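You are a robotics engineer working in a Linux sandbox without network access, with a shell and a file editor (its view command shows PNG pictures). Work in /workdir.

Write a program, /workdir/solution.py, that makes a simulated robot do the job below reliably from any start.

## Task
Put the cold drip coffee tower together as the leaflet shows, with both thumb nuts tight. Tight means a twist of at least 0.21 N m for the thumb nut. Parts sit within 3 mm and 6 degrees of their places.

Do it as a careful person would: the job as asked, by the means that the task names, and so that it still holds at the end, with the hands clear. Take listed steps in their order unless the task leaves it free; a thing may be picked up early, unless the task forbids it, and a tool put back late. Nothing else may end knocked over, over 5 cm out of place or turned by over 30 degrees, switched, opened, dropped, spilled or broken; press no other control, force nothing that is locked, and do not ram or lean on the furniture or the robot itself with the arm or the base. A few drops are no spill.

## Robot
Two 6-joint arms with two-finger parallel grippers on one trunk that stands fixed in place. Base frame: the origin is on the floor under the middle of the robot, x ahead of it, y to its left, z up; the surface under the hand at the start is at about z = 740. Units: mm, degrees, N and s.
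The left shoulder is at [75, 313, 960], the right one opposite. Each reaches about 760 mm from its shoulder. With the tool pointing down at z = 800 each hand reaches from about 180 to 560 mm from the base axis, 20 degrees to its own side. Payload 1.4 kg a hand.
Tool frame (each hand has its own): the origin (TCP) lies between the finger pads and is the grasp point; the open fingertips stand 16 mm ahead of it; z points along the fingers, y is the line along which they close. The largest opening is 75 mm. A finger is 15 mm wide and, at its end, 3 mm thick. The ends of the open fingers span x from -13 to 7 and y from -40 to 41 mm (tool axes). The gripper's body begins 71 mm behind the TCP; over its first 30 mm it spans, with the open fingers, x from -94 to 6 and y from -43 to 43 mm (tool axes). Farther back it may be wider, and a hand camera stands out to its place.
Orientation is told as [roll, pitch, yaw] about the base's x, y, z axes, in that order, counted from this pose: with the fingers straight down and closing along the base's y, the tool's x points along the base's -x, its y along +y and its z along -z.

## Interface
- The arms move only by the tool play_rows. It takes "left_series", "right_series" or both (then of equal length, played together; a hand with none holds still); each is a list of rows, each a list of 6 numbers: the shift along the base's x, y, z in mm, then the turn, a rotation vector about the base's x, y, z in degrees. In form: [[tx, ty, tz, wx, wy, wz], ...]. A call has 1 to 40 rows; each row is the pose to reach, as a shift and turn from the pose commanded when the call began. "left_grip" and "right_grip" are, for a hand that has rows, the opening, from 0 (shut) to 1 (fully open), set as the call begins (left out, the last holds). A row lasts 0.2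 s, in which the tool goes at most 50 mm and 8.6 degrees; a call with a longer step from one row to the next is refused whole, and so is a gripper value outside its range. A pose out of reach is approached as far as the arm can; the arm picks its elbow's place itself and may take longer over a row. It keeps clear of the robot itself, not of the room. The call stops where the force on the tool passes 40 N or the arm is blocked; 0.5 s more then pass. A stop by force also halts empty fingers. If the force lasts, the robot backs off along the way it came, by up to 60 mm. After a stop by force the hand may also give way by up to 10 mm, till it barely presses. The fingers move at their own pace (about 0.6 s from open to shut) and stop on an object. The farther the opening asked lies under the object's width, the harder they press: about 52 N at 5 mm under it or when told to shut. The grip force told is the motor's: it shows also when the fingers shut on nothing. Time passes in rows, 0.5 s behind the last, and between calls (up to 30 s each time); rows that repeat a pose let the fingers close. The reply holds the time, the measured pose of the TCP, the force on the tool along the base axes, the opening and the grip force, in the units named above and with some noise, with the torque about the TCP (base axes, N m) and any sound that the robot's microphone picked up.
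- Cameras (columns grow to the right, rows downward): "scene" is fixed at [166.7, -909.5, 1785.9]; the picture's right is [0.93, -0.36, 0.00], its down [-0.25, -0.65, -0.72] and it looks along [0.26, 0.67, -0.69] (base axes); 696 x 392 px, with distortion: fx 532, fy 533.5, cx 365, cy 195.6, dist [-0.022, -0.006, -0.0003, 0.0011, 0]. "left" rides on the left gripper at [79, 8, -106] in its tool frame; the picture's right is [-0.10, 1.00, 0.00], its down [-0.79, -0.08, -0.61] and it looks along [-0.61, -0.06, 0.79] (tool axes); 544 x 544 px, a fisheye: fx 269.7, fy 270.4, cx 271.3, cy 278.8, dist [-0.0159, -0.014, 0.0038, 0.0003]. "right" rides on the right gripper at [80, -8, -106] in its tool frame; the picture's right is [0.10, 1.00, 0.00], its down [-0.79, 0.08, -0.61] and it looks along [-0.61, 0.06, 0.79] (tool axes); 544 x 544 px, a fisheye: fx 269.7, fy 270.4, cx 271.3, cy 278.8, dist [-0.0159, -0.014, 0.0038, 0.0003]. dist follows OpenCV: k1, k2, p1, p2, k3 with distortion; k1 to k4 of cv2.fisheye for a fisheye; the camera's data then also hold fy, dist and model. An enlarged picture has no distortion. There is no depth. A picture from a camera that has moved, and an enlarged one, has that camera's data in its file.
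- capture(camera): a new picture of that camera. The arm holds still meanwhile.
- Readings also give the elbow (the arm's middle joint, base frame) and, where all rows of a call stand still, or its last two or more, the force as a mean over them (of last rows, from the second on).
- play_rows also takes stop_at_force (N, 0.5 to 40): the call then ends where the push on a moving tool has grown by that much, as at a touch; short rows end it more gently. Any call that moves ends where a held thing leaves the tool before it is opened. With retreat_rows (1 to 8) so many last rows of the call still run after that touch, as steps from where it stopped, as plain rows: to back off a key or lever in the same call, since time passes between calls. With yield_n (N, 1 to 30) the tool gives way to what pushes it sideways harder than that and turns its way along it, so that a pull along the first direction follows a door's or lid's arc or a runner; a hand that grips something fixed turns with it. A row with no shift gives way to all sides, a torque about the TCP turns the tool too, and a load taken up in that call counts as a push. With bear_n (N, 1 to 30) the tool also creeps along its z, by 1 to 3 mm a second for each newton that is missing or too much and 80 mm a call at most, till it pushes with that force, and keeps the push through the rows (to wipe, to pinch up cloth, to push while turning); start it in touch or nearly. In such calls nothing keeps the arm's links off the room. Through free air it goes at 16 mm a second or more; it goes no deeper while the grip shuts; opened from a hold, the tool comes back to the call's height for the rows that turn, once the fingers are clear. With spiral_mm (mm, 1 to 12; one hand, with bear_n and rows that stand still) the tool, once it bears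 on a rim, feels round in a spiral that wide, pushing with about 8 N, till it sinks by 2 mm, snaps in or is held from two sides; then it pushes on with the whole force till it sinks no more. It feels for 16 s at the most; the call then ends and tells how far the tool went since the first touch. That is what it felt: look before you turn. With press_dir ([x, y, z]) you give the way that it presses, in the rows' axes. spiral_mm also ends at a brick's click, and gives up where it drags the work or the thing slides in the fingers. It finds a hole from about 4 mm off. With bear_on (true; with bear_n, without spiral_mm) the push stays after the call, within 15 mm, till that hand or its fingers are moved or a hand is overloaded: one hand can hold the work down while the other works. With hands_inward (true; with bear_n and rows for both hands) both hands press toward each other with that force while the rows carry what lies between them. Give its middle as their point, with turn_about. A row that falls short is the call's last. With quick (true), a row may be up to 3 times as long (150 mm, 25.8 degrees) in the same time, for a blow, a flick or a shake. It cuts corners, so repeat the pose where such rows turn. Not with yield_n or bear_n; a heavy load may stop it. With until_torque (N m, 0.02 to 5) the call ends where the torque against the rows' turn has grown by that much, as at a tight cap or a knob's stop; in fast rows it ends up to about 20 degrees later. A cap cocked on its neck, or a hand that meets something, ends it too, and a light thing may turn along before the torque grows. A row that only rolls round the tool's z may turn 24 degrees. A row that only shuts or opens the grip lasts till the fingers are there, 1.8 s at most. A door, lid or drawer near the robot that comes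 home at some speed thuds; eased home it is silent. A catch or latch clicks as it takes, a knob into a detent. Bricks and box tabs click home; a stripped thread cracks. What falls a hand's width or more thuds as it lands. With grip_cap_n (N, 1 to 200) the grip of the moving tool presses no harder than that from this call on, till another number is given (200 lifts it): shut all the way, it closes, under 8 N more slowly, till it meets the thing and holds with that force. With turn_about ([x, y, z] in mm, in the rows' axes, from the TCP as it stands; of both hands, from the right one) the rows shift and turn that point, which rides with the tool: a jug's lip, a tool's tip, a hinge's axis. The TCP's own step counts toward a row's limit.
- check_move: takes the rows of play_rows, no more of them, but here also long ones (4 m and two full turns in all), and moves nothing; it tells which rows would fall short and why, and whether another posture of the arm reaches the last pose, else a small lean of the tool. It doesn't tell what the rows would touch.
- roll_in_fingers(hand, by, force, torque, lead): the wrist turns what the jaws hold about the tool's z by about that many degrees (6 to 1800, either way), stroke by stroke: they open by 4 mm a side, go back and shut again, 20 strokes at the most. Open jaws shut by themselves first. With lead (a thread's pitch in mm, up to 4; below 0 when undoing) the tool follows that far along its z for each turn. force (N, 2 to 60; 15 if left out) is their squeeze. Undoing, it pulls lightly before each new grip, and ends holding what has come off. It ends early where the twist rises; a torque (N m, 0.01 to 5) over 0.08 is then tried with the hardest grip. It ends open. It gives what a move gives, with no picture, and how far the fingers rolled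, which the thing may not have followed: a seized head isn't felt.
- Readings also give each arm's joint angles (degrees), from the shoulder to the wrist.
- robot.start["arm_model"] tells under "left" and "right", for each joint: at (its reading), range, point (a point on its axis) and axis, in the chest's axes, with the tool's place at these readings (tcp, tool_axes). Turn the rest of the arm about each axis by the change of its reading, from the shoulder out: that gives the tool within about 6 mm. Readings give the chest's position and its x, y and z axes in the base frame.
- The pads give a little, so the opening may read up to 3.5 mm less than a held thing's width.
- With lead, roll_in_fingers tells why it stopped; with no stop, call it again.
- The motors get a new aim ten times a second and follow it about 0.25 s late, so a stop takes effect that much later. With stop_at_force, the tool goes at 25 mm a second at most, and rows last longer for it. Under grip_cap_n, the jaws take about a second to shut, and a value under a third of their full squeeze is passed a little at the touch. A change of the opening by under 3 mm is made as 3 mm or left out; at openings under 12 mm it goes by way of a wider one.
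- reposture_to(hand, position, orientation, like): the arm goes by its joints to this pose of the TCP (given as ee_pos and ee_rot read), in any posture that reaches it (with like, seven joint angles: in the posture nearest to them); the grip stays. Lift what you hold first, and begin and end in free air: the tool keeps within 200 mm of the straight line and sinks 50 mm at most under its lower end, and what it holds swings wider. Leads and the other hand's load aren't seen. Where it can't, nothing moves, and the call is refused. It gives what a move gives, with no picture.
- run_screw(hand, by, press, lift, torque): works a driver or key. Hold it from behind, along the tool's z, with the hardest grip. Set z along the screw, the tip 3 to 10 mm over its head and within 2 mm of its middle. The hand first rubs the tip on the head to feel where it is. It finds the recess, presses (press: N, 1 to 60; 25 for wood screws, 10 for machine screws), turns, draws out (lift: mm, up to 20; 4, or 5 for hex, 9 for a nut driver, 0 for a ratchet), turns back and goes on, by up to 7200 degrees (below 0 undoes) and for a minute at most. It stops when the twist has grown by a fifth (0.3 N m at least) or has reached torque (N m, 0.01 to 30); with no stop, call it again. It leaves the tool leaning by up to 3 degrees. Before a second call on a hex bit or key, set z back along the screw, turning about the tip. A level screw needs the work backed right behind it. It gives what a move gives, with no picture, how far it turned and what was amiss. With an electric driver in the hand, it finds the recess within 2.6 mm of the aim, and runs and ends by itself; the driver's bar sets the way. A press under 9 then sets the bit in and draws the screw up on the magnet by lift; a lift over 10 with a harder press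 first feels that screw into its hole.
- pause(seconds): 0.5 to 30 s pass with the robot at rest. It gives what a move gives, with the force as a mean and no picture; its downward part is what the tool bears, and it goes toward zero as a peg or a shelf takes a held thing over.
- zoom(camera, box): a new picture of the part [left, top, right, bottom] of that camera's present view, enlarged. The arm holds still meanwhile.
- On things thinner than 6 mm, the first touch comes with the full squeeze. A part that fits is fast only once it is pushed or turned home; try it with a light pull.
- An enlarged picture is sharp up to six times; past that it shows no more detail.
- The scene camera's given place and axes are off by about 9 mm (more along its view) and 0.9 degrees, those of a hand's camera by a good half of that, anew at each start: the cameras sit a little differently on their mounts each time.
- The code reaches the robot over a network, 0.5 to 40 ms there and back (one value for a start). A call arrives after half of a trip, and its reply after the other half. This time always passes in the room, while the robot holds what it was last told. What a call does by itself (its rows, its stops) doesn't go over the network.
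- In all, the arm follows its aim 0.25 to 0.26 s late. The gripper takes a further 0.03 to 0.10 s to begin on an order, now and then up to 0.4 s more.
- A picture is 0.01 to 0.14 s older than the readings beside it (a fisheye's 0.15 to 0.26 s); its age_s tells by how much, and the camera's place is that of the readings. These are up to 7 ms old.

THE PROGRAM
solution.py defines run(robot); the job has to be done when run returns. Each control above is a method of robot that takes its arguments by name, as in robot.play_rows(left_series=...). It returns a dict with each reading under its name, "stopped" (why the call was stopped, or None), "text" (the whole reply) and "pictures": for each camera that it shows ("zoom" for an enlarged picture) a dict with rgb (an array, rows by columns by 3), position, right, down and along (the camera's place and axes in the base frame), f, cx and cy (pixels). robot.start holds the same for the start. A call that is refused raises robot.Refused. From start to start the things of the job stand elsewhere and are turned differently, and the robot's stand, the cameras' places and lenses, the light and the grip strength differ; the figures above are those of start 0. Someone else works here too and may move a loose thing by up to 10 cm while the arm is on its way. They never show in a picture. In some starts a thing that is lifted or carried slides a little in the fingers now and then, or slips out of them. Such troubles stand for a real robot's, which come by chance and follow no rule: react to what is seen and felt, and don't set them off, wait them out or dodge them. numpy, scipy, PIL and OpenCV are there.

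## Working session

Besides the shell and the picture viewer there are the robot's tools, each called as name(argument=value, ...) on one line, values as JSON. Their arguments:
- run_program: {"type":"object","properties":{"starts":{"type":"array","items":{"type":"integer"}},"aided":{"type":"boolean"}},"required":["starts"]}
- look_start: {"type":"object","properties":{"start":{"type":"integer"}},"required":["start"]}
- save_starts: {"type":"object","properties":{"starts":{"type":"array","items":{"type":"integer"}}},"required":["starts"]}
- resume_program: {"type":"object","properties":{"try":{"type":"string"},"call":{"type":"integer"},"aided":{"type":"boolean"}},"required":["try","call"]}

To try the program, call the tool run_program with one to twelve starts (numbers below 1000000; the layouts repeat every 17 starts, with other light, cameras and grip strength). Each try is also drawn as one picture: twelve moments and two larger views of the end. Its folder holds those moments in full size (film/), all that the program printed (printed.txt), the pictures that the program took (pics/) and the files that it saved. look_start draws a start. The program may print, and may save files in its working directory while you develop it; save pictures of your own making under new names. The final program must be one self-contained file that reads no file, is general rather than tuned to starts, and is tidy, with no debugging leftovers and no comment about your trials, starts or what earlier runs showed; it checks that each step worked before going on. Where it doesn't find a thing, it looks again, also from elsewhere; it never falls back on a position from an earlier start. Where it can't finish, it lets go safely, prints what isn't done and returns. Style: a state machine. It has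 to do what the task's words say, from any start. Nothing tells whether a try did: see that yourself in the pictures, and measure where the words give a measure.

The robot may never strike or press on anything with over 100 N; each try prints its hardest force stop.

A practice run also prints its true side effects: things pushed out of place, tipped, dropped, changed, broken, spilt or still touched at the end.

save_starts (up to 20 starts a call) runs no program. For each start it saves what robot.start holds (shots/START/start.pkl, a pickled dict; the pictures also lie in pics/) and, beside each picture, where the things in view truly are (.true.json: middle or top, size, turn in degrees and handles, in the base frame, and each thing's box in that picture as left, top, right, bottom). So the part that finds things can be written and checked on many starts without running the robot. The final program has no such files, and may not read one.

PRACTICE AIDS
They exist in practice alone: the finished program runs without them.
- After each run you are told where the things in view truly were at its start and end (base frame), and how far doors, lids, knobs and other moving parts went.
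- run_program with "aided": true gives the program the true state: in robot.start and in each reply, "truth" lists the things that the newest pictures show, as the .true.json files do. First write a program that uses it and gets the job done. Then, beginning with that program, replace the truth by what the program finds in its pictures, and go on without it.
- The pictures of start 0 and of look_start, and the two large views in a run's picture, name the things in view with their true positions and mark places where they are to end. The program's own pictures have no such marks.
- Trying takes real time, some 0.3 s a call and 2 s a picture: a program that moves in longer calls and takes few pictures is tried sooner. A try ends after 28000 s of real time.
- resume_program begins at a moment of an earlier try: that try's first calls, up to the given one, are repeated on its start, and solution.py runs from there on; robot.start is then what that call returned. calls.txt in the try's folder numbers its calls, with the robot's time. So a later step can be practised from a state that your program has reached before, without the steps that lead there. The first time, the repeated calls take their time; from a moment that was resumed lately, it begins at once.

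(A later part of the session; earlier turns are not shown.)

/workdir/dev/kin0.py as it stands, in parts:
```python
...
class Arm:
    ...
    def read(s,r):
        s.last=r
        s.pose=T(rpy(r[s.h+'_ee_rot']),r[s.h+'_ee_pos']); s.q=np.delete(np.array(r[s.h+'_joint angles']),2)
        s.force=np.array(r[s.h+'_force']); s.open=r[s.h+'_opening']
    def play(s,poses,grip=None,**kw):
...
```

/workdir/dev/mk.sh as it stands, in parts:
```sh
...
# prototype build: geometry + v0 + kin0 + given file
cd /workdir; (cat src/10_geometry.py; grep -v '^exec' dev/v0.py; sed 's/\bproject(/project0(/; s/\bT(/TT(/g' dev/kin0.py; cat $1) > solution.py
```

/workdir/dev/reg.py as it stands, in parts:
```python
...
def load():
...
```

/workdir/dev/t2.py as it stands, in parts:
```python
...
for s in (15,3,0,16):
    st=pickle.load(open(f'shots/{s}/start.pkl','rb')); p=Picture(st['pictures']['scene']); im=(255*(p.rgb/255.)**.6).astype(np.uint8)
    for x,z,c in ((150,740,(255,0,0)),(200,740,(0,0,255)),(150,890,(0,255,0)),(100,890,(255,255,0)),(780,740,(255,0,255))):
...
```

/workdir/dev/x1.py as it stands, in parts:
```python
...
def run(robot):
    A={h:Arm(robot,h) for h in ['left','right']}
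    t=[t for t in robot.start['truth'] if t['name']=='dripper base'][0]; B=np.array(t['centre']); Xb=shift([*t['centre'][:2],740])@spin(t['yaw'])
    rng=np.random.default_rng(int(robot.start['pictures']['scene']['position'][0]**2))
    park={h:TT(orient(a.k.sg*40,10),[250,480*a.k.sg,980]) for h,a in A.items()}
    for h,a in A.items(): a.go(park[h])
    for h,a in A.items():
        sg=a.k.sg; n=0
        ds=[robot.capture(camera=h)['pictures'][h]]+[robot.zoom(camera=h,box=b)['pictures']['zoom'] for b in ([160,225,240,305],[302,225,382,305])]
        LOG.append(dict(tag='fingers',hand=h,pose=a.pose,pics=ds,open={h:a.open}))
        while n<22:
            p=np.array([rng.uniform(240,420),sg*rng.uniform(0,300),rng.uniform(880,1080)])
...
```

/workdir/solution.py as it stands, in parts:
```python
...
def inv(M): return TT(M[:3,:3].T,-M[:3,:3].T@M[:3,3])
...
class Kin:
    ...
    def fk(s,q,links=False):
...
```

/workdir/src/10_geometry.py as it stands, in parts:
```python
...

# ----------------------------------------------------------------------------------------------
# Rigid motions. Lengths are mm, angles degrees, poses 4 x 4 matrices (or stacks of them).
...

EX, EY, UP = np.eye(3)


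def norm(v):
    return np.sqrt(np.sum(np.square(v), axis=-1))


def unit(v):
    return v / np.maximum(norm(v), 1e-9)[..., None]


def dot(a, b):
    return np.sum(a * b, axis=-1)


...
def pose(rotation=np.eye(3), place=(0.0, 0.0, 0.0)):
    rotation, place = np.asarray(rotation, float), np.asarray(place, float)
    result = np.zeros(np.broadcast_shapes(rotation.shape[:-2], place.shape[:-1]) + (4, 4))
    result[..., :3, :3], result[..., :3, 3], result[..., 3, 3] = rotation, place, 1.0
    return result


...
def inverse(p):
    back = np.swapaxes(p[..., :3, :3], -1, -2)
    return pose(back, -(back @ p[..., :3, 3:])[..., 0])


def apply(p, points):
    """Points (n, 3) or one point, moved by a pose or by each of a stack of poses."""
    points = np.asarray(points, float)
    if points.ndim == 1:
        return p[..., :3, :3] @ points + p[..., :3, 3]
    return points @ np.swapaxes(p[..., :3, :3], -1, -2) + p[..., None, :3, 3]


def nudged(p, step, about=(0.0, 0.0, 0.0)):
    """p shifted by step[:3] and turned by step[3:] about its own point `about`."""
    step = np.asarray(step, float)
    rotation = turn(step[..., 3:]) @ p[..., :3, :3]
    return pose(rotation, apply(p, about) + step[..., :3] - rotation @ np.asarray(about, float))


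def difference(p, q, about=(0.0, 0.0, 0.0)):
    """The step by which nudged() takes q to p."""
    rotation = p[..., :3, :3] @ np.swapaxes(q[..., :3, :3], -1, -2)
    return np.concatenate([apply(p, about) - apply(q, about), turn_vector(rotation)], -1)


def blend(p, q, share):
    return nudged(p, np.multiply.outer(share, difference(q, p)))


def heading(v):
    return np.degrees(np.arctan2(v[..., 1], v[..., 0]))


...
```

```bash
cd /workdir; python3 - <<'EOF'
s=open('src/10_geometry.py').read()
s=s[s.index('# ------'):]
s=s.replace("EX, EY, UP = np.eye(3)\n","EX, EY, UP = np.eye(3)\n",1)
s+='''

def grid(*axes):
    """All combinations of the given values, one a row."""
    return np.stack(np.meshgrid(*axes, indexing="ij"), -1).reshape(-1, len(axes)).astype(float)


def spaced(low, high, step):
    return np.linspace(low, high, int(np.ceil((high - low) / step)) + 1)


def circle(count):
    angle = np.arange(count) * 2 * np.pi / count
    return np.stack([np.cos(angle), np.sin(angle), 0 * angle], 1)
'''
open('src/10_geometry.py','w').write(s)
EOF
cat > src/00_head.py <<'EOF'
"""Puts the cold drip coffee tower together as its leaflet shows."""
from collections import namedtuple
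from functools import lru_cache

import cv2
import numpy as np
from scipy.spatial import ConvexHull
from scipy.spatial.transform import Rotation

cv2.setNumThreads(1)
EOF
cat > src/20_shapes.py <<'EOF'
# ----------------------------------------------------------------------------------------------
# The shapes of the things. Each has its origin in the middle of its underside.
# ----------------------------------------------------------------------------------------------

TABLE = 740.0
BOARD_THICKNESS = 8.0
PLATE, ROD_X, ROD_TOP = 22.0, 72.0, 226.0

Outline = namedtuple("Outline", "points along outward weight")


class Shape:
    """The edges that a camera may see on a thing, and the tubes and boxes that it fills."""

    def __init__(self, name, colour):
        self.name, self.colour = name, colour
        self.edges, self.tubes, self.boxes, self.skin = [], [], [], []

    def edge(self, points, along, face, other_face, rounding, weight, crease):
        """Points where two faces meet. crease is their weight when both faces are in sight."""
        inward = (face + other_face) / (1 + dot(face, other_face))[..., None]
        columns = np.broadcast_arrays(points - rounding * inward, along, face, other_face,
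                                      np.array([rounding, weight, crease], float))
        self.edges.append(np.hstack(columns))
        return self

    def line(self, start, end, face, other_face, rounding=0.0, weight=1.0, crease=1.0, step=5.0):
        start, end = np.array(start, float), np.array(end, float)
        count = max(2, int(norm(end - start) / step))
        points = start + np.outer((np.arange(count) + 0.5) / count, end - start)
        return self.edge(points, unit(end - start), face, other_face, rounding, weight, crease)

    def ring(self, radius, z, slopes, rounding=0.0, weight=1.0, crease=0.5, x=0.0):
        """A round edge. slopes tell where its faces look: 0 outward, 90 up, 180 inward."""
        out = circle(int(np.clip(radius * 2.4, 16, 56)))
        faces = [out * np.cos(a) + UP * np.sin(a) for a in np.radians(slopes)]
        return self.edge(out * radius + [x, 0, z], np.cross(UP, out), *faces, rounding, weight,
                         crease)

    def tube(self, bore, radius, low, high, rounding=0.5, weight=1.0, foot=0.5, x=0.0, step=2.5):
        self.tubes.append((x, bore, radius, low, high))
        self.ring(radius, high, (0, 90), rounding, weight, weight * 0.4, x)
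        self.ring(radius, low, (-90, 0), rounding, weight * foot, weight * foot * 0.4, x)
        if bore:
            self.ring(bore, high, (90, 180), rounding / 2, weight * 0.6, weight * 0.4, x)
            self.ring(bore, low, (180, 270), rounding / 2, weight * 0.3, weight * 0.2, x)
        for way in (UP, -UP):
            self.line([x, 0, low + rounding + 0.5], [x, 0, high - rounding - 0.5], 0 * UP, 0 * UP,
                      radius, weight, 0.0, step)
            self.edges[-1][:, 3:6] = way
        around = circle(max(4, int(radius)))
        self.skin += [around * radius + [x, 0, z] for z in spaced(low, high, 7)]
        self.skin += [circle(int(r) + 1) * r + [x, 0, z] for z in (low, high)
                      for r in np.arange(bore, radius - 5, 8)]
        return self

    def box(self, length, width, high, rounding, foot, crease):
        size = np.array([length / 2, width / 2, high])
        self.boxes.append((size * [-1, -1, 0], size))
        corners = size * [[1, 1, 1], [-1, 1, 1], [-1, -1, 1], [1, -1, 1]]
        faces = [EY, -EX, -EY, EX]
        step = max(5.0, length / 40)
        for i, (a, b) in enumerate(zip(corners, np.roll(corners, -1, 0))):
            inset, down = unit(b - a) * 2, UP * high
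            self.line(a + inset, b - inset, faces[i], UP, rounding, 1.0, crease, step)
            self.line(a + inset - down, b - inset - down, faces[i], -UP, rounding, foot,
                      foot * crease, step)
            self.line(b - down + 2 * UP, b - 2 * UP, faces[i], faces[i - 3], rounding, 1, crease, 3)
        inner = grid(*(spaced(low, top, 9) for low, top in zip(*self.boxes[-1])))
        self.skin.append(inner[np.any((np.abs(inner) > size - 0.1), 1)])
        return self

    def done(self, middle, core):
        """core: points that show the thing's colour from whichever side it is seen."""
        self.edges, self.skin = np.vstack(self.edges), np.vstack(self.skin)
        self.middle, self.core = UP * middle, np.array(core, float)
        self.radius = norm(self.skin - self.middle).max()
        self.height = self.skin[:, 2].max()
        self.round = not self.boxes
        return self

    def distance(self, points):
        """How far points lie outside the thing."""
        gaps = [np.max(np.maximum(low - points, points - high), -1) for low, high in self.boxes]
        for x, bore, radius, low, high in self.tubes:
            off, z = np.hypot(points[..., 0] - x, points[..., 1]), points[..., 2]
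            side = np.maximum(off - radius, bore - off) if bore else off - radius
            gaps.append(np.maximum(side, np.maximum(low - z, z - high)))
        return np.min(gaps, 0)

    def hides(self, points, eye, grown=0.0):
        """Which of the points the thing hides from the eye."""
        length, ray = norm(eye - points), unit(eye - points) + 1e-9

        def between(start, way, low, high):
            a, b = (low - start) / way, (high - start) / way
            return np.minimum(a, b), np.maximum(a, b)

        def within(start, radius):
            a, b = dot(ray[:, :2], ray[:, :2]), dot(start, ray[:, :2])
            half = np.sqrt(np.maximum(b * b - a * (dot(start, start) - radius ** 2), 0))
            return (-b - half) / a, (-b + half) / a

        hidden = np.zeros(len(points), bool)
        for x, bore, radius, low, high in self.tubes:
            start = points[:, :2] - [x, 0]
            a, b = between(points[:, 2], ray[:, 2], low - grown, high + grown)
            c, d = within(start, radius + grown)
            enter, leave = np.maximum(np.maximum(a, c), 1), np.minimum(np.minimum(b, d), length)
            inside = np.maximum(leave - enter, 0)
            if bore:
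                c, d = within(start, bore - grown)
                inside -= np.maximum(np.minimum(leave, d) - np.maximum(enter, c), 0)
            hidden |= inside > 0.2
        for low, high in self.boxes:
            a, b = between(points, ray, low - grown + 0.5, high + grown - 0.5)
            hidden |= np.minimum(b.min(1), length) - np.maximum(a.max(1), 1) > 0.2
        return hidden

    def outline(self, eye):
        """The edges that are in sight from the eye, which is given in the thing's own axes."""
        centre, along, face, other_face, rest = np.split(self.edges, 5, 1)
        rounding, weight, crease = rest.T
        sight, both = eye - centre, face + other_face
        shown, other_shown = dot(sight, face) > 0, dot(sight, other_face) > 0
        outward = unit(np.cross(along, sight))
        outward *= np.where(dot(outward, both) < 0, -1, 1)[:, None]
        across = sight - along * dot(sight, along)[:, None]
        lean = np.minimum(rounding / norm(across), 1)[:, None]
        grazed = outward * np.sqrt(1 - lean ** 2) + unit(across) * lean
        folded = shown & other_shown
        points = centre + rounding[:, None] * np.where(folded[:, None], unit(both), grazed)
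        weight = np.where(folded, crease, weight) * (shown | other_shown | (norm(both) == 0))
        keep = np.flatnonzero(weight > 0)
        keep = keep[~self.hides(points[keep], eye, -0.45)]
        return Outline(points[keep], along[keep], outward[keep], weight[keep])


def rings_of(radii, heights, count=6):
    return np.vstack([circle(count) * r + UP * z for r in radii for z in heights])


def base_shape():
    shape = Shape("base", "walnut").box(200, 110, PLATE, 2.6, 0.0, 0.3)
    shape.tube(28.8, 35.4, PLATE - 1, PLATE + 7.4, 1.1, 0.7, 0.0)
    shape.ring(35.4, PLATE, (-1, 1), weight=0).ring(28.8, PLATE, (179, 181), weight=0)
    for x in (-ROD_X, ROD_X):
        shape.tube(0, 4, PLATE + 2, ROD_TOP - 3, 0.0, 1.0, 0.0, x, 4.0)
        shape.edges[-4][:, 13:] = 0
        shape.ring(3, ROD_TOP, (0, 90), 0.2, 2, 1, x).ring(4, ROD_TOP - 8, (-1, 1), 0, 0, 2, x)
        shape.skin.append(circle(4) * 3 + [x, 0, ROD_TOP])
    return shape.done(60, grid([-88, -52, 52, 88], [-42, -15, 15, 42], [PLATE]))


def shelf_shape():
    shape = Shape("shelf", "walnut").box(180, 56, 12, 0.6, 0.15, 0.5)
    for x, radius in ((-ROD_X, 4.6), (0, 19.5), (ROD_X, 4.6)):
        shape.ring(radius, 12, (90, 180), 0.0, 1.0, 0.7, x)
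        shape.ring(radius, 0, (180, 270), 0.0, 0.0, 0.0, x)
    return shape.done(6, grid([-82, -55, -32, 32, 55, 82], [-19, 19], [6]))


def beaker_shape(name, colour, radius, height):
    shape = Shape(name, colour).tube(0, 18, 0, 20, 0.8).tube(0, radius, 20, 24, 0.6)
    shape.tube(radius - 3, radius, 24, height, 0.6)
    return shape.done(height / 2 + 4, rings_of([radius - 8], [26, height / 2 + 8, height - 8]))


BASE = base_shape()
SHELF = shelf_shape()
BOARD = (Shape("board", "tan").box(270, 220, BOARD_THICKNESS, 0.6, 0.5, 0.3)
         .done(4, grid(spaced(-120, 120, 48), spaced(-96, 96, 48), [BOARD_THICKNESS])))
SLEEVE = (Shape("sleeve", "black").tube(4.9, 10, 0, 86, 1.0)
          .done(43, rings_of([5], spaced(8, 78, 14), 3)))
NUT = (Shape("thumb nut", "brass").tube(4.6, 9.2, 0, 4.5, 0.3, 0.5, 1.0)
       .tube(4.6, 14, 4, 16, 1.4, foot=1.0, step=1.5).done(9, rings_of([9.5], [7, 13])))
CARAFE = (Shape("carafe", "red").tube(0, 28, 0, 40).tube(25, 28.3, 40, 52, 0.0, 1.5, 1.0)
          .tube(25, 28, 52, 66, foot=0.0).done(33, rings_of([28], [46], 16)))
CUP = beaker_shape("filter cup", "cream", 26, 56)
TANK = beaker_shape("tank", "blue", 28, 82)
SIEVE = (Shape("sieve", "black").tube(0, 22, 0, 3, 0.3).tube(0, 2.5, 3, 34, 0.0, 1.0, 0.0, step=2)
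         .tube(0, 7, 34, 48, 2.0, 2.0, 1.0, step=1.5).done(20, rings_of([3.5], [38, 44], 4)))
LID = (Shape("lid", "walnut").tube(0, 24.3, 0, 5.5, 0.5, 0.5).tube(0, 29, 5, 13, 2.0, foot=1.0)
       .tube(0, 9, 13, 31, 3.0, 0.7, 0.0, step=1.5).done(13, rings_of([12, 22], [10], 8)))


# The hand, as convex pieces in the tool's axes.

FULL_OPENING = 75.0
FINGER_TIP = 16.0


def prism(xs, ys, zs):
    return grid(xs, ys, zs)


@lru_cache(maxsize=None)
def hand_pieces(opening):
    """The corners of the fingers, the body, the motor and, last, the camera on its stick."""
    tip = [(6, 16, 3), (-5, 16, 3), (-21, 0, 4), (-55, -24, 9), (8, -24, 10)]
    root = [(8, -20, 9), (-55, -24, 9), (-95, -36, 9), (-95, -47, 20), (8, -47, 22)]
    pieces = [np.array([(x, side * (opening / 2 + y), z) for x, z, thick in corners
                        for y in (0, thick)], float) for side in (1, -1) for corners in (tip, root)]
    half = max(44, opening / 2 + 22)
    pieces.append(grid([-95, 8], [-half, half], [-72, -45]))
    pieces.append(grid([-95, -15], [-44, 44], [-101, -72]))
    pieces.append(np.vstack([circle(8) * 33 + [-44, 0, z] for z in (-200, -72)]))
    pieces.append(grid([-15, 98], [-20, 20], [-127, -101]))
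    return pieces


@lru_cache(maxsize=None)
def hand_planes(opening):
    """For each piece, its faces as rows (normal, offset)."""
    return [np.unique(ConvexHull(piece).equations.round(5), axis=0)
            for piece in hand_pieces(opening)]


def hand_hides(points, eye, opening):
    """Which of the points the fingers and the body hide from the eye; all in the tool's axes."""
    hidden = np.zeros(len(points), bool)
    for planes in hand_planes(round(opening))[:-2]:
        at_eye = planes[:, :3] @ eye + planes[:, 3] - 1.5
        at_point = points @ planes[:, :3].T + planes[:, 3] - 1.5
        crossing = at_eye / (at_eye - at_point + 1e-9)
        enter = np.where(at_point < at_eye, crossing, 0).max(1)
        leave = np.where(at_point >= at_eye, crossing, 1).min(1)
        hidden |= np.maximum(enter, 0) < np.minimum(leave, 1)
    return hidden


def finger_shape(opening):
    """The edges of the fingers' ends that their own camera sees."""
    shape = Shape("fingers", "black")
    edges = [((6, 3.1, 15), (8.2, 5.9, -12)), ((8.5, 6.1, -14), (8.5, 8.6, -20)),
             ((6, 0.6, 16), (6, 2.5, 16)), ((5, 0, 16), (-4.2, 0, 16)),
             ((-6, 0, 15.1), (-21, 0, -2.1))]
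    for side in (1, -1):
        for ends in edges:
            start, end = (np.array(ends) + EY * opening / 2) * [1, side, 1]
            shape.line(start, end, 0 * UP, 0 * UP, step=norm(end - start) / 8.5)
            shape.skin.append([start, end])
    return shape.done(8, [[0, 0, 0]])
EOF
sed -i '/^def prism/,+3d' src/20_shapes.py
cat > src/30_camera.py <<'EOF'
# ----------------------------------------------------------------------------------------------
# Cameras, and fitting shapes to the edges in their pictures.
# ----------------------------------------------------------------------------------------------

Fit = namedtuple("Fit", "pose quality in_sight firmness")


def sample(image, pixels):
    """The image's values at an array of pixels."""
    flat = pixels.reshape(len(pixels), -1, 2).astype(np.float32)
    values = cv2.remap(image, flat, None, cv2.INTER_LINEAR, borderMode=cv2.BORDER_REPLICATE)
    return values.reshape(pixels.shape[:-1] + (-1,))


class Picture:
    """One picture and its lens. Points are given in the camera's axes."""

    def __init__(self, data):
        self.rgb = np.asarray(data["rgb"])
        self.size = np.array(self.rgb.shape[1::-1])
        self.focal = np.array([data["f"], data.get("fy", data["f"])])
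        self.centre = np.array([data["cx"], data["cy"]]) - 0.5
        self.fisheye, self.distortion = data.get("model") == "fisheye", data.get("dist")
        u, _, v = np.linalg.svd(np.stack([data["right"], data["down"], data["along"]], 1))
        self.told = pose(u @ v, data["position"])
        self.cache = {}

    def project(self, points):
        k = self.distortion
        if self.fisheye:
            off = np.hypot(points[..., 0], points[..., 1]) + 1e-9
            angle = np.arctan2(off, points[..., 2])
            bent = angle * np.polyval([*k[::-1], 1], np.minimum(angle ** 2, 1.7))
            flat = points[..., :2] * (bent / off)[..., None]
        else:
            flat = points[..., :2] / np.maximum(points[..., 2:], 1e-3)
            if k is not None:
                square = np.minimum(dot(flat, flat), 2)[..., None]
                flat = flat * (1 + square * (k[0] + square * k[1]))
        return flat * self.focal + self.centre

    def shows(self, pixels, margin=2):
        inside = np.all((pixels >= margin) & (pixels <= self.size - 1 - margin), -1)
        if self.fisheye:
            inside &= norm(pixels - self.centre) < 1.04 * self.focal[0] - margin
        return inside

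    def blurred(self, blur):
        if blur not in self.cache:
            self.cache[blur] = cv2.GaussianBlur(self.rgb.astype(np.float32), (0, 0), blur)
        return self.cache[blur]

    def slopes(self, blur):
        """The way across the edge at each pixel, as a vector of twice its angle."""
        if ("slopes", blur) not in self.cache:
            level = np.log(self.blurred(blur) + 25)
            x, y = (cv2.Sobel(level, cv2.CV_32F, *order) / 8 for order in ((1, 0), (0, 1)))
            doubled = np.stack([(x * x - y * y).sum(2), (2 * x * y).sum(2)], -1)
            strength = (np.sqrt(norm(doubled)) * blur)[..., None]
            self.cache["slopes", blur] = unit(doubled * 1e4) * strength / (strength + 0.06)
        return self.cache["slopes", blur]

    def edges_near(self, points, along, outward, reach):
        """For each point, its three strongest edges within reach: how far out, and how strong."""
        pixels = self.project(points)
        tangent = unit(self.project(points + along * 0.1) - pixels)
        normal = tangent[:, ::-1] * [-1, 1]
        scale = dot(self.project(points + outward * 0.1) - pixels, normal) * 10
        span = max(reach * np.median(np.abs(scale)), 2.5)
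        step = max(1.0, span / 14)
        offsets = np.arange(-int(span / step) - 3, int(span / step) + 4) * step
        line = pixels[:, None] + normal[:, None] * offsets[:, None]
        image = self.blurred(0.7 if step < 1.5 else 1.5 if step < 3 else 3.0)
        profile = sum(sample(image, line + tangent[:, None] * aside * step)
                      for aside in (-1.5, 0, 1.5)) / 3
        change = norm(profile[:, 2:] - profile[:, :-2])
        before, here, after = change[:, :-2], change[:, 1:-1], change[:, 2:]
        peak = (here >= before) & (here > after) & self.shows(line[:, 2:-2])
        strength = peak * here / (profile[:, 2:-2].mean(2) + 30)
        finer = (0.5 * (before - after) / np.minimum(before - 2 * here + after, -1e-6))
        places = (offsets[2:-2] + step * finer.clip(-0.5, 0.5)) / scale[:, None]
        best = np.argsort(-strength, 1)[:, :3]
        return (np.take_along_axis(places, best, 1), np.take_along_axis(strength, best, 1),
                1 / np.abs(scale))


class View:
    """What a hand's camera shows from one place: the whole picture and enlarged parts of it."""

    def __init__(self, arm):
        self.arm = arm
        reply = arm.robot.capture(camera=arm.name)
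        arm.read(reply)
        self.whole = Picture(reply["pictures"][arm.name])
        self.pictures = [self.whole]
        self.joints, self.slack, self.opening = arm.joints, arm.slack, arm.opening
        if arm.mount is None:
            arm.mount = inverse(tool_pose(arm.joints, arm.stand)) @ self.whole.told
        self.in_front = []
        self.locate()

    def locate(self):
        """Works out where the hand and the camera were, by what is known of the arm now."""
        self.tool = self.arm.true_pose(self.joints, self.slack)
        self.camera = self.tool @ self.arm.true_mount()
        self.eye, self.to_camera = self.camera[:3, 3], inverse(self.camera)

    def pixels(self, points):
        return self.whole.project(apply(self.to_camera, points))

    def enlarge(self, points, margin=4):
        """Takes an enlarged picture of the points, as far as they are in the field of view."""
        pixels = self.pixels(points)
        pixels = pixels[self.whole.shows(pixels)]
        if len(pixels):
            self.enlarge_box(*(pixels.min(0) - margin), *(pixels.max(0) + margin + 1))

    def enlarge_box(self, *box):
        box = np.clip(box, 0, np.tile(self.whole.size, 2)).astype(int).tolist()
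        try:
            reply = self.arm.robot.zoom(camera=self.arm.name, box=box)
        except self.arm.robot.Refused:
            return
        self.pictures.append(Picture(reply["pictures"]["zoom"]))
        self.pictures.sort(key=lambda picture: -picture.focal[0])

    def open_to(self, points, things=None):
        """Which points are in the picture and hidden neither by the hand nor by other things."""
        in_tool = inverse(self.tool)
        free = self.whole.shows(self.pixels(points))
        free &= ~hand_hides(apply(in_tool, points), apply(in_tool, self.eye), self.opening)
        for shape, place in self.in_front if things is None else things:
            sight, to_thing = unit(points - self.eye), apply(place, shape.middle) - self.eye
            near = np.flatnonzero(free & (norm(np.cross(sight, to_thing)) < shape.radius + 2))
            if len(near):
                own = inverse(place)
                free[near] = ~shape.hides(apply(own, points[near]), apply(own, self.eye), 1.0)
        return free

    def outline(self, shape, place):
        """The shape's edges in sight, in the base frame, and the share of them that this is."""
        points, along, outward, weight = shape.outline(apply(inverse(place), self.eye))
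        points, back = apply(place, points), place[:3, :3].T
        keep = np.ones(len(points), bool) if shape.name == "fingers" else self.open_to(points)
        return (Outline(points[keep], along[keep] @ back, outward[keep] @ back, weight[keep]),
                weight[keep].sum() / max(weight.sum(), 1e-6))

    def match(self, shape, place, steps, blur, about=None):
        """The poses that the steps lead to, and how well the whole picture's edges suit each."""
        places = nudged(place, steps, shape.middle if about is None else about)
        (points, along, _, weight), _ = self.outline(shape, place)
        if len(points) < 8:
            return places, np.zeros(len(places))
        some = np.linspace(0, len(points) - 1, min(len(points), 110)).astype(int)
        motion = self.to_camera @ places @ inverse(place)
        pixels = self.whole.project(apply(motion, points[some]))
        x, y = unit(self.whole.project(apply(motion, (points + along * 0.1)[some])) - pixels).T
        doubled = np.stack([y * y - x * x, -2 * x * y]).T
        support = dot(sample(self.whole.slopes(blur), pixels), doubled) * self.whole.shows(pixels)
        return places, support @ weight[some] / weight[some].sum()

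    def measure(self, outline, reach):
        """edges_near for each point of an outline, from the sharpest picture that shows it."""
        points = apply(self.to_camera, outline.points)
        along, outward = (v @ self.camera[:3, :3] for v in (outline.along, outline.outward))
        places, strength = np.zeros((2, len(points), 3))
        pixel, left = np.ones(len(points)), np.ones(len(points), bool)
        for picture in self.pictures:
            i = np.flatnonzero(left & picture.shows(picture.project(points), 4))
            if len(i):
                left[i] = False
                places[i], strength[i], pixel[i] = picture.edges_near(points[i], along[i],
                                                                      outward[i], reach)
        return places, strength, pixel

    def fit(self, shape, place, reaches, expected=None, spread=None):
        """Draws the shape onto the edges nearby, searching less far each round.

        expected and spread (six numbers, mm and degrees) give what is known beforehand.
        """
        known = np.diag(1 / np.square(np.full(6, 30.0) if spread is None else spread))
        for reach in reaches:
            outline, in_sight = self.outline(shape, place)
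            if len(outline.points) < 12:
                return Fit(place, 0.0, in_sight, known)
            places, strength, pixel = self.measure(outline, reach)
            lever = outline.points - apply(place, shape.middle)
            effect = np.hstack([outline.outward, np.radians(np.cross(lever, outline.outward))])
            noise = np.hypot(0.35 * pixel, 0.12)[:, None]
            trust = strength / (strength + 0.12) * np.sqrt(
                strength / np.maximum(strength.max(1, keepdims=True), 1e-6))
            wanted = difference(place if expected is None else expected, place, shape.middle)
            step = np.zeros(6)
            for share in (0.6, 0.45, 0.3, 0.22, 0.15, 0.15):
                width = np.maximum(np.maximum(reach, 2.5 * pixel[:, None]) * share, 1.3 * noise)
                miss = places - (effect @ step)[:, None]
                pull = trust / (1 + (miss / width) ** 2 / 2) ** 2
                chosen = np.arange(len(miss)), pull.argmax(1)
                weight = pull[chosen] * outline.weight / noise[:, 0] ** 2
                firmness = (effect.T * weight) @ effect
                step += np.linalg.solve(firmness + known + 0.01 * np.eye(6),
                                        effect.T @ (weight * miss[chosen]) + known @ (wanted - step))
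            place = nudged(place, step, shape.middle)
        found = (strength / (strength + 0.06) * np.exp(-(miss / noise) ** 2 / 8)).max(1)
        return Fit(place, found @ outline.weight / outline.weight.sum(), in_sight, firmness)
EOF
cat > src/40_arm.py <<'EOF'
# ----------------------------------------------------------------------------------------------
# The arms. Their joints are: yaw, shoulder, elbow, wrist pitch, wrist lean and roll.
# ----------------------------------------------------------------------------------------------

SHOULDER_OUT, UPPER_ARM, FOREARM, ELBOW_BEND, WRIST_LINK = 20.0, 264.0, 252.25, 13.755, 74.0
WRIST_TO_TOOL = np.array([44.0, 0.0, 166.33])
JOINT_LOW = np.array([-140, -80, ELBOW_BEND + 10, -84, -82, -113])
JOINT_HIGH = np.array([140, 112, 165, 84, 82, 113])

# What may be wrong in an arm's readings, and by about how much.
OFFSET, PLAY, SAG, STAND, MOUNT = (slice(0, 6), slice(6, 12), slice(12, 15), slice(15, 18),
                                   slice(18, 24))
ERROR_SPREAD = np.array([1.2, 1.2, 1.5, 3, 1.5, 2] + [0.04] * 6 + [0.4] * 3 + [7, 7, 3]
                        + [4, 4, 4, 0.6, 0.6, 0.6])
USUAL_ERRORS = np.eye(len(ERROR_SPREAD))[PLAY.start] * -0.13


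def hinge(angle, axis):
    """Rotation matrices about the x, y or z axis (0, 1, 2)."""
    result = np.zeros(np.shape(angle) + (3, 3))
    i, j = (axis + 1) % 3, (axis + 2) % 3
    cos, sin = np.cos(np.radians(angle)), np.sin(np.radians(angle))
    result[..., axis, axis], result[..., i, i], result[..., j, j] = 1, cos, cos
    result[..., i, j], result[..., j, i] = -sin, sin
    return result


def links(joints, stand):
    """Shoulder, elbow, forearm's end and wrist, and the axes of the last link."""
    yaw, shoulder, elbow, pitch = np.moveaxis(joints[..., :4], -1, 0)
    plane = hinge(yaw, 2)
    points = [stand + SHOULDER_OUT * plane[..., 0]]
    for length, angle in ((UPPER_ARM, shoulder), (FOREARM, shoulder + elbow - ELBOW_BEND),
                          (WRIST_LINK, shoulder + elbow + pitch)):
        axes = plane @ hinge(angle, 1)
        points.append(points[-1] + length * axes[..., 2])
    return points, axes


def tool_pose(joints, stand):
    points, axes = links(joints, stand)
    axes = axes @ hinge(joints[..., 4], 0) @ hinge(joints[..., 5], 2)
    return pose(axes, points[-1] + axes @ WRIST_TO_TOOL)


def joints_for(tool, stand):
    """The joints that give a pose. Out of reach, the elbow is straight and past its limit."""
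    wrist = apply(tool, -WRIST_TO_TOOL) - stand
    yaw = heading(wrist)
    axes = hinge(-yaw, 2) @ tool[..., :3, :3]
    slope = np.arctan2(axes[..., 0, 2], axes[..., 2, 2]) % (2 * np.pi)
    out = np.hypot(wrist[..., 0], wrist[..., 1]) - SHOULDER_OUT - WRIST_LINK * np.sin(slope)
    up = wrist[..., 2] - WRIST_LINK * np.cos(slope)
    cos = np.clip((out ** 2 + up ** 2 - UPPER_ARM ** 2 - FOREARM ** 2) / (2 * UPPER_ARM * FOREARM),
                  -1, 1)
    bend = np.arccos(cos)
    shoulder = np.arctan2(out, up) - np.arctan2(FOREARM * np.sin(bend), UPPER_ARM + FOREARM * cos)
    bend = bend + np.radians(ELBOW_BEND)
    lean = -np.arcsin(np.clip(axes[..., 1, 2], -1, 1))
    roll = np.arctan2(axes[..., 1, 0], axes[..., 1, 1])
    return np.degrees(np.stack([np.radians(yaw), shoulder, bend, slope - shoulder - bend, lean,
                                roll], -1))


def joint_room(joints):
    return np.minimum(joints - JOINT_LOW, JOINT_HIGH - joints).min(-1)


def facing(course, pitch, lean=0.0):
    """The hand's axes: from fingers down, pitched forward, leant aside and turned to a course."""
    return hinge(course, 2) @ hinge(-pitch, 1) @ hinge(lean, 0) @ np.diag([-1.0, 1.0, -1.0])


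class Arm:
    """One arm. Poses are where the tool truly is; the readings are corrected by self.errors."""

    def __init__(self, robot, name):
        self.robot, self.name, self.side = robot, name, 1 if name == "left" else -1
        self.stand = np.array([60.0, 300.0 * self.side, 960.0])
        self.errors, self.mount = USUAL_ERRORS.copy(), None
        self.joints, self.slack = None, np.zeros(6)
        self.held = None
        self.read(robot.start)

    def read(self, reply):
        roll, pitch, yaw = reply[self.name + "_ee_rot"]
        self.reading = pose(facing(yaw, -pitch, roll), reply[self.name + "_ee_pos"])
        joints = joints_for(self.reading, self.stand)
        if self.joints is not None:
            self.slack = np.clip(self.slack + (joints - self.joints) / 0.15, -1, 1)
        self.joints, self.opening = joints, reply[self.name + "_opening"]
        self.force = np.array(reply[self.name + "_force"])
        self.stopped = reply.get("stopped")
        return reply

    def joint_errors(self, joints, slack, errors):
        points, _ = links(joints, np.zeros(3))
        levers = np.stack([norm((points[3] - p)[..., :2]) for p in points[:3]], -1)
        sag = errors[..., SAG] * (levers / [300, 250, 74] - 1)
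        return errors[..., OFFSET] + errors[..., PLAY] * slack + sag @ np.eye(6)[1:4]

    def true_pose(self, joints, slack=0.0, errors=None):
        errors = self.errors if errors is None else errors
        return tool_pose(joints + self.joint_errors(joints, slack, errors),
                         self.stand + errors[..., STAND])

    def true_mount(self, errors=None):
        return nudged(self.mount, (self.errors if errors is None else errors)[..., MOUNT])

    def solve(self, tool, slack=0.0):
        """The joint readings at which the tool truly has this pose."""
        joints = joints_for(tool, self.stand + self.errors[STAND])
        return joints - self.joint_errors(joints, slack, self.errors)

    @property
    def tool(self):
        return self.true_pose(self.joints, self.slack)

    def play(self, rows, **options):
        rows = np.asarray(rows, float).round(3).tolist()
        if "opening" in options:
            options[self.name + "_grip"] = float(np.clip(options.pop("opening") / FULL_OPENING, 0, 1))
        return self.read(self.robot.play_rows(**{self.name + "_series": rows}, **options))

    def follow(self, path, pace=1.0, rest=1, **options):
        """Goes through a dense run of joint readings. Tells whether it got to the end."""
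        path = np.vstack([self.joints, path])
        poses = tool_pose(path, self.stand)
        steps = difference(poses[1:], poses[:-1])
        cost = np.max([norm(steps[:, :3]) / 42, norm(steps[:, 3:]) / 7.5,
                       np.abs(np.diff(path, axis=0)).max(1) / 9], 0)
        done = np.r_[0, np.cumsum(cost + 1e-6)] / pace
        count = int(done[-1] + 3) if done[-1] > 0.5 else 1
        speed = np.minimum(np.minimum(np.arange(count) + 1, count - np.arange(count)), 3)
        times = np.r_[np.cumsum(speed), [speed.sum()] * rest] * done[-1] / speed.sum()
        aims = tool_pose(np.stack([np.interp(times, done, joint) for joint in path.T], 1), self.stand)
        for first in range(0, len(aims), 40):
            start = self.reading if first == 0 else aims[first - 1]
            self.play(difference(aims[first:first + 40], start), **options)
            if self.stopped:
                return False
        return True

    def line(self, goal, start=None):
        """The joint readings along a straight way."""
        start = self.tool if start is None else start
        step = difference(goal, start)
        count = int(max(norm(step[:3]) / 8, norm(step[3:]) / 3)) + 1
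        poses = blend(start, goal, np.arange(1, count + 1) / count)
        moved = self.solve(poses) - self.solve(start)
        return self.solve(poses, np.clip(self.slack + moved / 0.15, -1, 1))

    def slide(self, goal, pace=0.5, **options):
        return self.follow(self.line(goal), pace, **options)

    def settle(self, goal, tolerance=0.8, tries=4):
        """Makes up for what the soft joints leave of a move; height counts less."""
        for _ in range(tries):
            miss = difference(goal, self.tool)
            if norm(miss * [1, 1, 0.3, 1, 1, 1]) < tolerance:
                break
            self.slide(goal)

    def grip(self, opening, **options):
        self.play(np.zeros((2, 6)), opening=opening, **options)


class Calibration:
    """Learns the arms' errors from sightings of the tower's base and of the own fingers."""

    def __init__(self, arms):
        self.arms, self.sightings, self.stations = arms, [], []

    def new_station(self, base):
        """The base has come to stand somewhere else."""
        self.stations.append(np.r_[base[:2, 3], heading(base[:3, 0])])

    def base(self):
        return self.on_table(self.stations[-1])

    @staticmethod
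    def on_table(station):
        return pose(hinge(station[..., 2], 2), station * [1, 1, 0] + UP * TABLE)

    def add(self, view, shape, fit):
        axes = np.kron(np.eye(2), view.camera[:3, :3])
        noise = axes.T @ np.linalg.inv(fit.firmness + 1e-3 * np.eye(6)) @ axes * 4
        noise += np.diag(np.square([0.4, 0.4, 0.6, 0.15, 0.15, 0.15] if shape is BASE
                                   else [0.15, 0.15, 0.7, 3, 3, 1]))
        self.sightings.append((view.arm, view.joints, view.slack, shape.middle,
                               len(self.stations) - 1 if shape is BASE else None,
                               view.to_camera @ fit.pose, np.linalg.inv(np.linalg.cholesky(noise))))
        self.solve()
        view.locate()

    def solve(self):
        size = len(ERROR_SPREAD)
        state = np.concatenate([arm.errors for arm in self.arms] + self.stations)
        usual = np.r_[USUAL_ERRORS, USUAL_ERRORS, state[2 * size:]]
        known = 1 / np.r_[ERROR_SPREAD, ERROR_SPREAD, [100.0] * (3 * len(self.stations))] ** 2
        for round_ in range(5):
            trials = state + np.vstack([np.zeros(len(state)), 0.01 * np.eye(len(state))])
            firmness, pull = np.diag(known), known * (usual - state)
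            for arm, joints, slack, middle, station, seen, whiten in self.sightings:
                errors = trials[:, self.arms.index(arm) * size:][:, :size]
                expected = inverse(arm.true_mount(errors))
                if station is not None:
                    base = self.on_table(trials[:, 2 * size + 3 * station:][:, :3])
                    expected = expected @ inverse(arm.true_pose(joints, slack, errors)) @ base
                miss = difference(expected, seen, middle) @ whiten.T
                effect = (miss[1:] - miss[0]) / 0.01
                weight = 1 / (1 + miss[0] @ miss[0] / 25) if round_ else 1.0
                firmness += weight * effect @ effect.T
                pull -= weight * effect @ miss[0]
            state = state + np.linalg.solve(firmness, pull)
        for i, arm in enumerate(self.arms):
            arm.errors = state[i * size:][:size]
        self.stations = list(state[2 * size:].reshape(-1, 3))
EOF
cat > dev/lib.py <<'EOF'
import glob,pickle,json,sys,time,os
for _f in sorted(glob.glob('/workdir/src/*.py')): exec(compile(open(_f).read(),_f,'exec'))
exec(compile(open('/workdir/dev/tools.py').read(),'tools','exec'))
EOF
cat > dev/tools.py <<'EOF'
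from PIL import Image
import pickle,time,json,os
np.set_printoptions(precision=2,suppress=True,linewidth=200)
def draw(view,pic,items,scale=1,gamma=.8):
    im=cv2.resize((255*(pic.rgb/255.)**gamma).astype(np.uint8),None,fx=scale,fy=scale,interpolation=cv2.INTER_CUBIC)
    for shape,X in items:
        o,_=view.outline(shape,X)
        if len(o.points)==0: continue
        u=(pic.project(apply(view.to_camera,o.points))+.5)*scale-.5
        for p,w in zip(u,o.weight):
            if np.abs(p).max()<5000: cv2.circle(im,(int(p[0]*16),int(p[1]*16)),14,(0,255,0) if w>.6 else (255,0,255),-1,cv2.LINE_AA,4)
    return im
def crop(view,shape,X,size=300,pts=None):
    C=apply(view.to_camera,apply(X,shape.skin if pts is None else pts))
    p=max(view.pictures,key=lambda p:p.shows(p.project(C)).mean()**4*p.focal[0])
    u=p.project(C); u=u[p.shows(u,-60)] if p.shows(u,-60).any() else u; h=(u.max(0)-u.min(0)).max()*.6+3; k=max(1,min(5,int(size/h/2+1))); c=(u.min(0)+u.max(0))/2*k
    return cv2.resize(cv2.getRectSubPix(draw(view,p,[(shape,X)],k),(int(2*h*k),)*2,tuple(c)),(size,size),interpolation=cv2.INTER_AREA)[::-1,::-1].copy()
def label(im,t): cv2.putText(im,t,(3,14),0,.45,(0,0,0),3); cv2.putText(im,t,(3,14),0,.45,(255,255,0),1); return im
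def sheet(ims,cols,path='/workdir/dev/m.png'):
    ims=list(ims)+[ims[0]*0]*(-len(ims)%cols)
    Image.fromarray(np.vstack([np.hstack(ims[i:i+cols]) for i in range(0,len(ims),cols)])).save(path)
class Fake:
    class Refused(Exception): pass
    def __init__(s,start): s.start=start
def reading(hand,M,opening=75):
    e=Rotation.from_matrix(M[:3,:3]@np.diag([-1.,1,-1])).as_euler('xyz',degrees=True)
    return {hand+'_ee_pos':M[:3,3],hand+'_ee_rot':e,hand+'_opening':opening,hand+'_force':[0,0,0]}
EOF
cat > dev/t.py <<'EOF'
exec(open('dev/lib.py').read())
sys.path.insert(0,'dev'); import kin0
rng=np.random.default_rng(0)
for h in ('left','right'):
    k=kin0.Kin(h); q=np.array([20,30,90,20,70,35.]); M=k.fk(q); j=joints_for(M,k.m); print(j,np.abs(tool_pose(j,k.m)-M).max())
for run in ['006_start13','006_start9']:
    D=pickle.load(open(f'runs/{run}/log.pkl','rb')); O=pickle.load(open('dev/obs7.pkl','rb'))
    rb=Fake({**reading('left',D['log'][0]['pose']),**reading('right',D['log'][0]['pose'])})
    arms=[Arm(rb,'left'),Arm(rb,'right')]; cal=Calibration(arms); cal.new_station(D['Xb']); cnt=dict(left=0,right=0); ims=[]; R=dict(left=[],right=[])
    for e in D['log']:
        if e['tag']=='step': continue
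        a=arms[e['hand']=='right']; rb.capture=lambda camera:{**reading(a.name,e['pose'],e.get('open',{}).get(a.name,75)),'pictures':{a.name:e['pics'][0]}}
        if e['tag']=='pose': a.joints=joints_for(kin0.Kin(a.name).fk(e['q0']),a.stand)
        v=View(a); v.pictures=sorted([v.whole]+[Picture(p) for p in e['pics'][1:]],key=lambda p:-p.focal[0])
        if e['tag']=='fingers':
            S=finger_shape(v.opening); st=grid(*[spaced(-8,8,1)]*2,spaced(-9,9,3))@v.camera[:3,:3].T; Xs,sc=v.match(S,v.tool,np.hstack([st,0*st]),1.)
            f=v.fit(S,Xs[sc.argmax()],(2.5,1.5,1,.7),v.tool,[8,8,8,.3,.3,.3]); print('fingers',sc.max(),f.quality,difference(f.pose,v.tool)); ims.append(crop(v,S,f.pose)); cal.add(v,S,f); continue
        X=v.camera@O[(run,a.name)][cnt[a.name]]['X']; cnt[a.name]+=1
        t=time.time(); f=v.fit(BASE,X,(2,1.2,1)); t1=time.time()
        d=difference(f.pose,cal.base(),[0,0,200]); R[a.name].append(d)
        if cnt[a.name]<7: print(a.name,cnt[a.name],round(f.quality,2),round(f.in_sight,2),'predicted err',d,round(t1-t,3))
        cal.add(v,BASE,f)
    for a in arms: print(a.name,np.std(R[a.name][7:],0),'\n',a.errors)
    print(cal.stations,D['Xb'][:3,3],time.time()-t1)
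sheet(ims,2)
EOF
python3 dev/t.py
```

```text
[-20.  30.  90.  20.  20. -35.] 2.842170943040401e-14
[ 20.  30.  90.  20. -20.  35.] 2.842170943040401e-14
fingers 0.7109242871218651 0.8428036872672393 [ 8.    1.01 -2.46 -0.97 -0.57  0.01]
left 1 0.69 0.85 predicted err [ -1.56 -11.86  22.16  -4.12  -1.42   0.79] 0.02
left 2 0.64 0.72 predicted err [ 1.19 -0.94 -6.8   0.21 -0.16 -0.55] 0.014
left 3 0.68 0.83 predicted err [-6.56  7.67 -4.04  0.5   0.14  0.15] 0.017
left 4 0.71 1.0 predicted err [ 0.98 -0.65  3.34 -0.24 -0.12  0.2 ] 0.017
left 5 0.71 1.0 predicted err [ 1.61  0.94 -0.96  0.35 -0.02 -0.04] 0.018
left 6 0.7 0.89 predicted err [ 0.1   0.04  3.57 -0.42 -0.05  0.07] 0.021
fingers 0.8286995761564977 0.8808131208872225 [ 0.3  -2.81 -3.46  0.52 -0.43  0.56]
right 1 0.74 1.0 predicted err [ 9.79  0.94 -6.01  0.37  1.66  0.67] 0.016
right 2 0.73 1.0 predicted err [ 1.09 -0.26 -2.37 -0.44  0.17 -0.09] 0.019
right 3 0.72 0.91 predicted err [ 0.09  1.81 -0.78 -0.22  0.53 -0.07] 0.017
right 4 0.75 0.85 predicted err [ 2.16 -1.75  1.98  0.37 -0.24 -0.13] 0.015
right 5 0.73 0.95 predicted err [ 0.25 -0.22 -1.48 -0.19  0.12  0.07] 0.018
right 6 0.71 0.89 predicted err [ 0.66 -0.71 -0.05  0.23  0.06 -0.03] 0.018
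left [0.87 1.49 1.2  0.22 0.17 0.24] 
 [ 0.86  0.45 -0.15  4.03 -0.13  1.39 -0.13 -0.   -0.02 -0.01 -0.02 -0.04  0.09 -0.05  0.29  5.78  0.84 -1.52  7.94  1.69 -3.51 -1.36 -0.6  -0.02]
right [0.77 1.07 1.36 0.17 0.15 0.15] 
 [ 0.92  0.26 -0.6  -1.07 -0.19  0.41 -0.12  0.   -0.01  0.01 -0.02 -0.01  0.14  0.3   0.25 -5.78 -0.83 -0.4   2.01  3.68 -4.61  0.91 -0.02 -0.01]
[array([467.81, -54.67,  84.26])] [470. -62. 740.] 0.07104635238647461
fingers 0.7420608458440974 0.8582817380042336 [ 1.17  3.6  -0.67  0.02 -0.19  0.06]
left 1 0.72 0.87 predicted err [ 5.74  4.26 12.21  1.48 -4.05 -0.1 ] 0.017
left 2 0.69 0.83 predicted err [-2.75 -1.04  5.26 -0.43 -0.56 -0.16] 0.017
left 3 0.73 1.0 predicted err [-1.95  0.17  0.01 -0.15  0.07 -0.04] 0.019
left 4 0.65 0.83 predicted err [-0.67 -2.02  1.77  0.44  0.26 -0.06] 0.017
left 5 0.71 1.0 predicted err [ 0.79  0.98 -1.43  0.16  0.29  0.09] 0.016
left 6 0.73 0.84 predicted err [ 1.41 -1.03  0.13 -0.24 -0.    0.03] 0.017
fingers 0.8161010203044377 0.8792030854550846 [ 1.21 -4.22  3.3   0.28 -0.31  0.13]
right 1 0.71 1.0 predicted err [22.53 -4.4  -4.35 -0.71  0.31 -0.97] 0.021
right 2 0.65 1.0 predicted err [-1.51  1.03 -1.85 -0.33  0.09  0.05] 0.018
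right 3 0.69 1.0 predicted err [ 0.19  0.45  0.18 -0.02 -0.03  0.07] 0.017
right 4 0.7 0.78 predicted err [ 0.16  0.8   1.04  0.18  0.04 -0.1 ] 0.018
right 5 0.71 1.0 predicted err [ 1.77 -0.82  1.15  0.19 -0.07 -0.14] 0.019
right 6 0.71 0.79 predicted err [-0.87  0.06 -0.7  -0.1   0.07  0.21] 0.015
left [0.54 0.78 0.98 0.18 0.15 0.2 ] 
 [ 0.73  0.34 -0.13  4.57  0.26 -0.77 -0.13  0.01  0.02 -0.01 -0.02 -0.02  0.26 -0.26  0.18  3.53  0.69 -2.18  3.9  -1.43 -2.32 -0.14 -0.01  0.59]
right [0.66 0.77 0.53 0.13 0.13 0.13] 
 [ 0.36  0.03 -0.34  1.27 -1.22 -1.21 -0.11 -0.02  0.01 -0.01 -0.01 -0.05  0.42  0.51  0.2  -3.53 -0.69 -2.3   4.7   2.35  1.69  0.27 -0.07 -0.37]
[array([ 477.88,   -5.77, -164.15])] [488. -11. 740.] 0.07244396209716797
```

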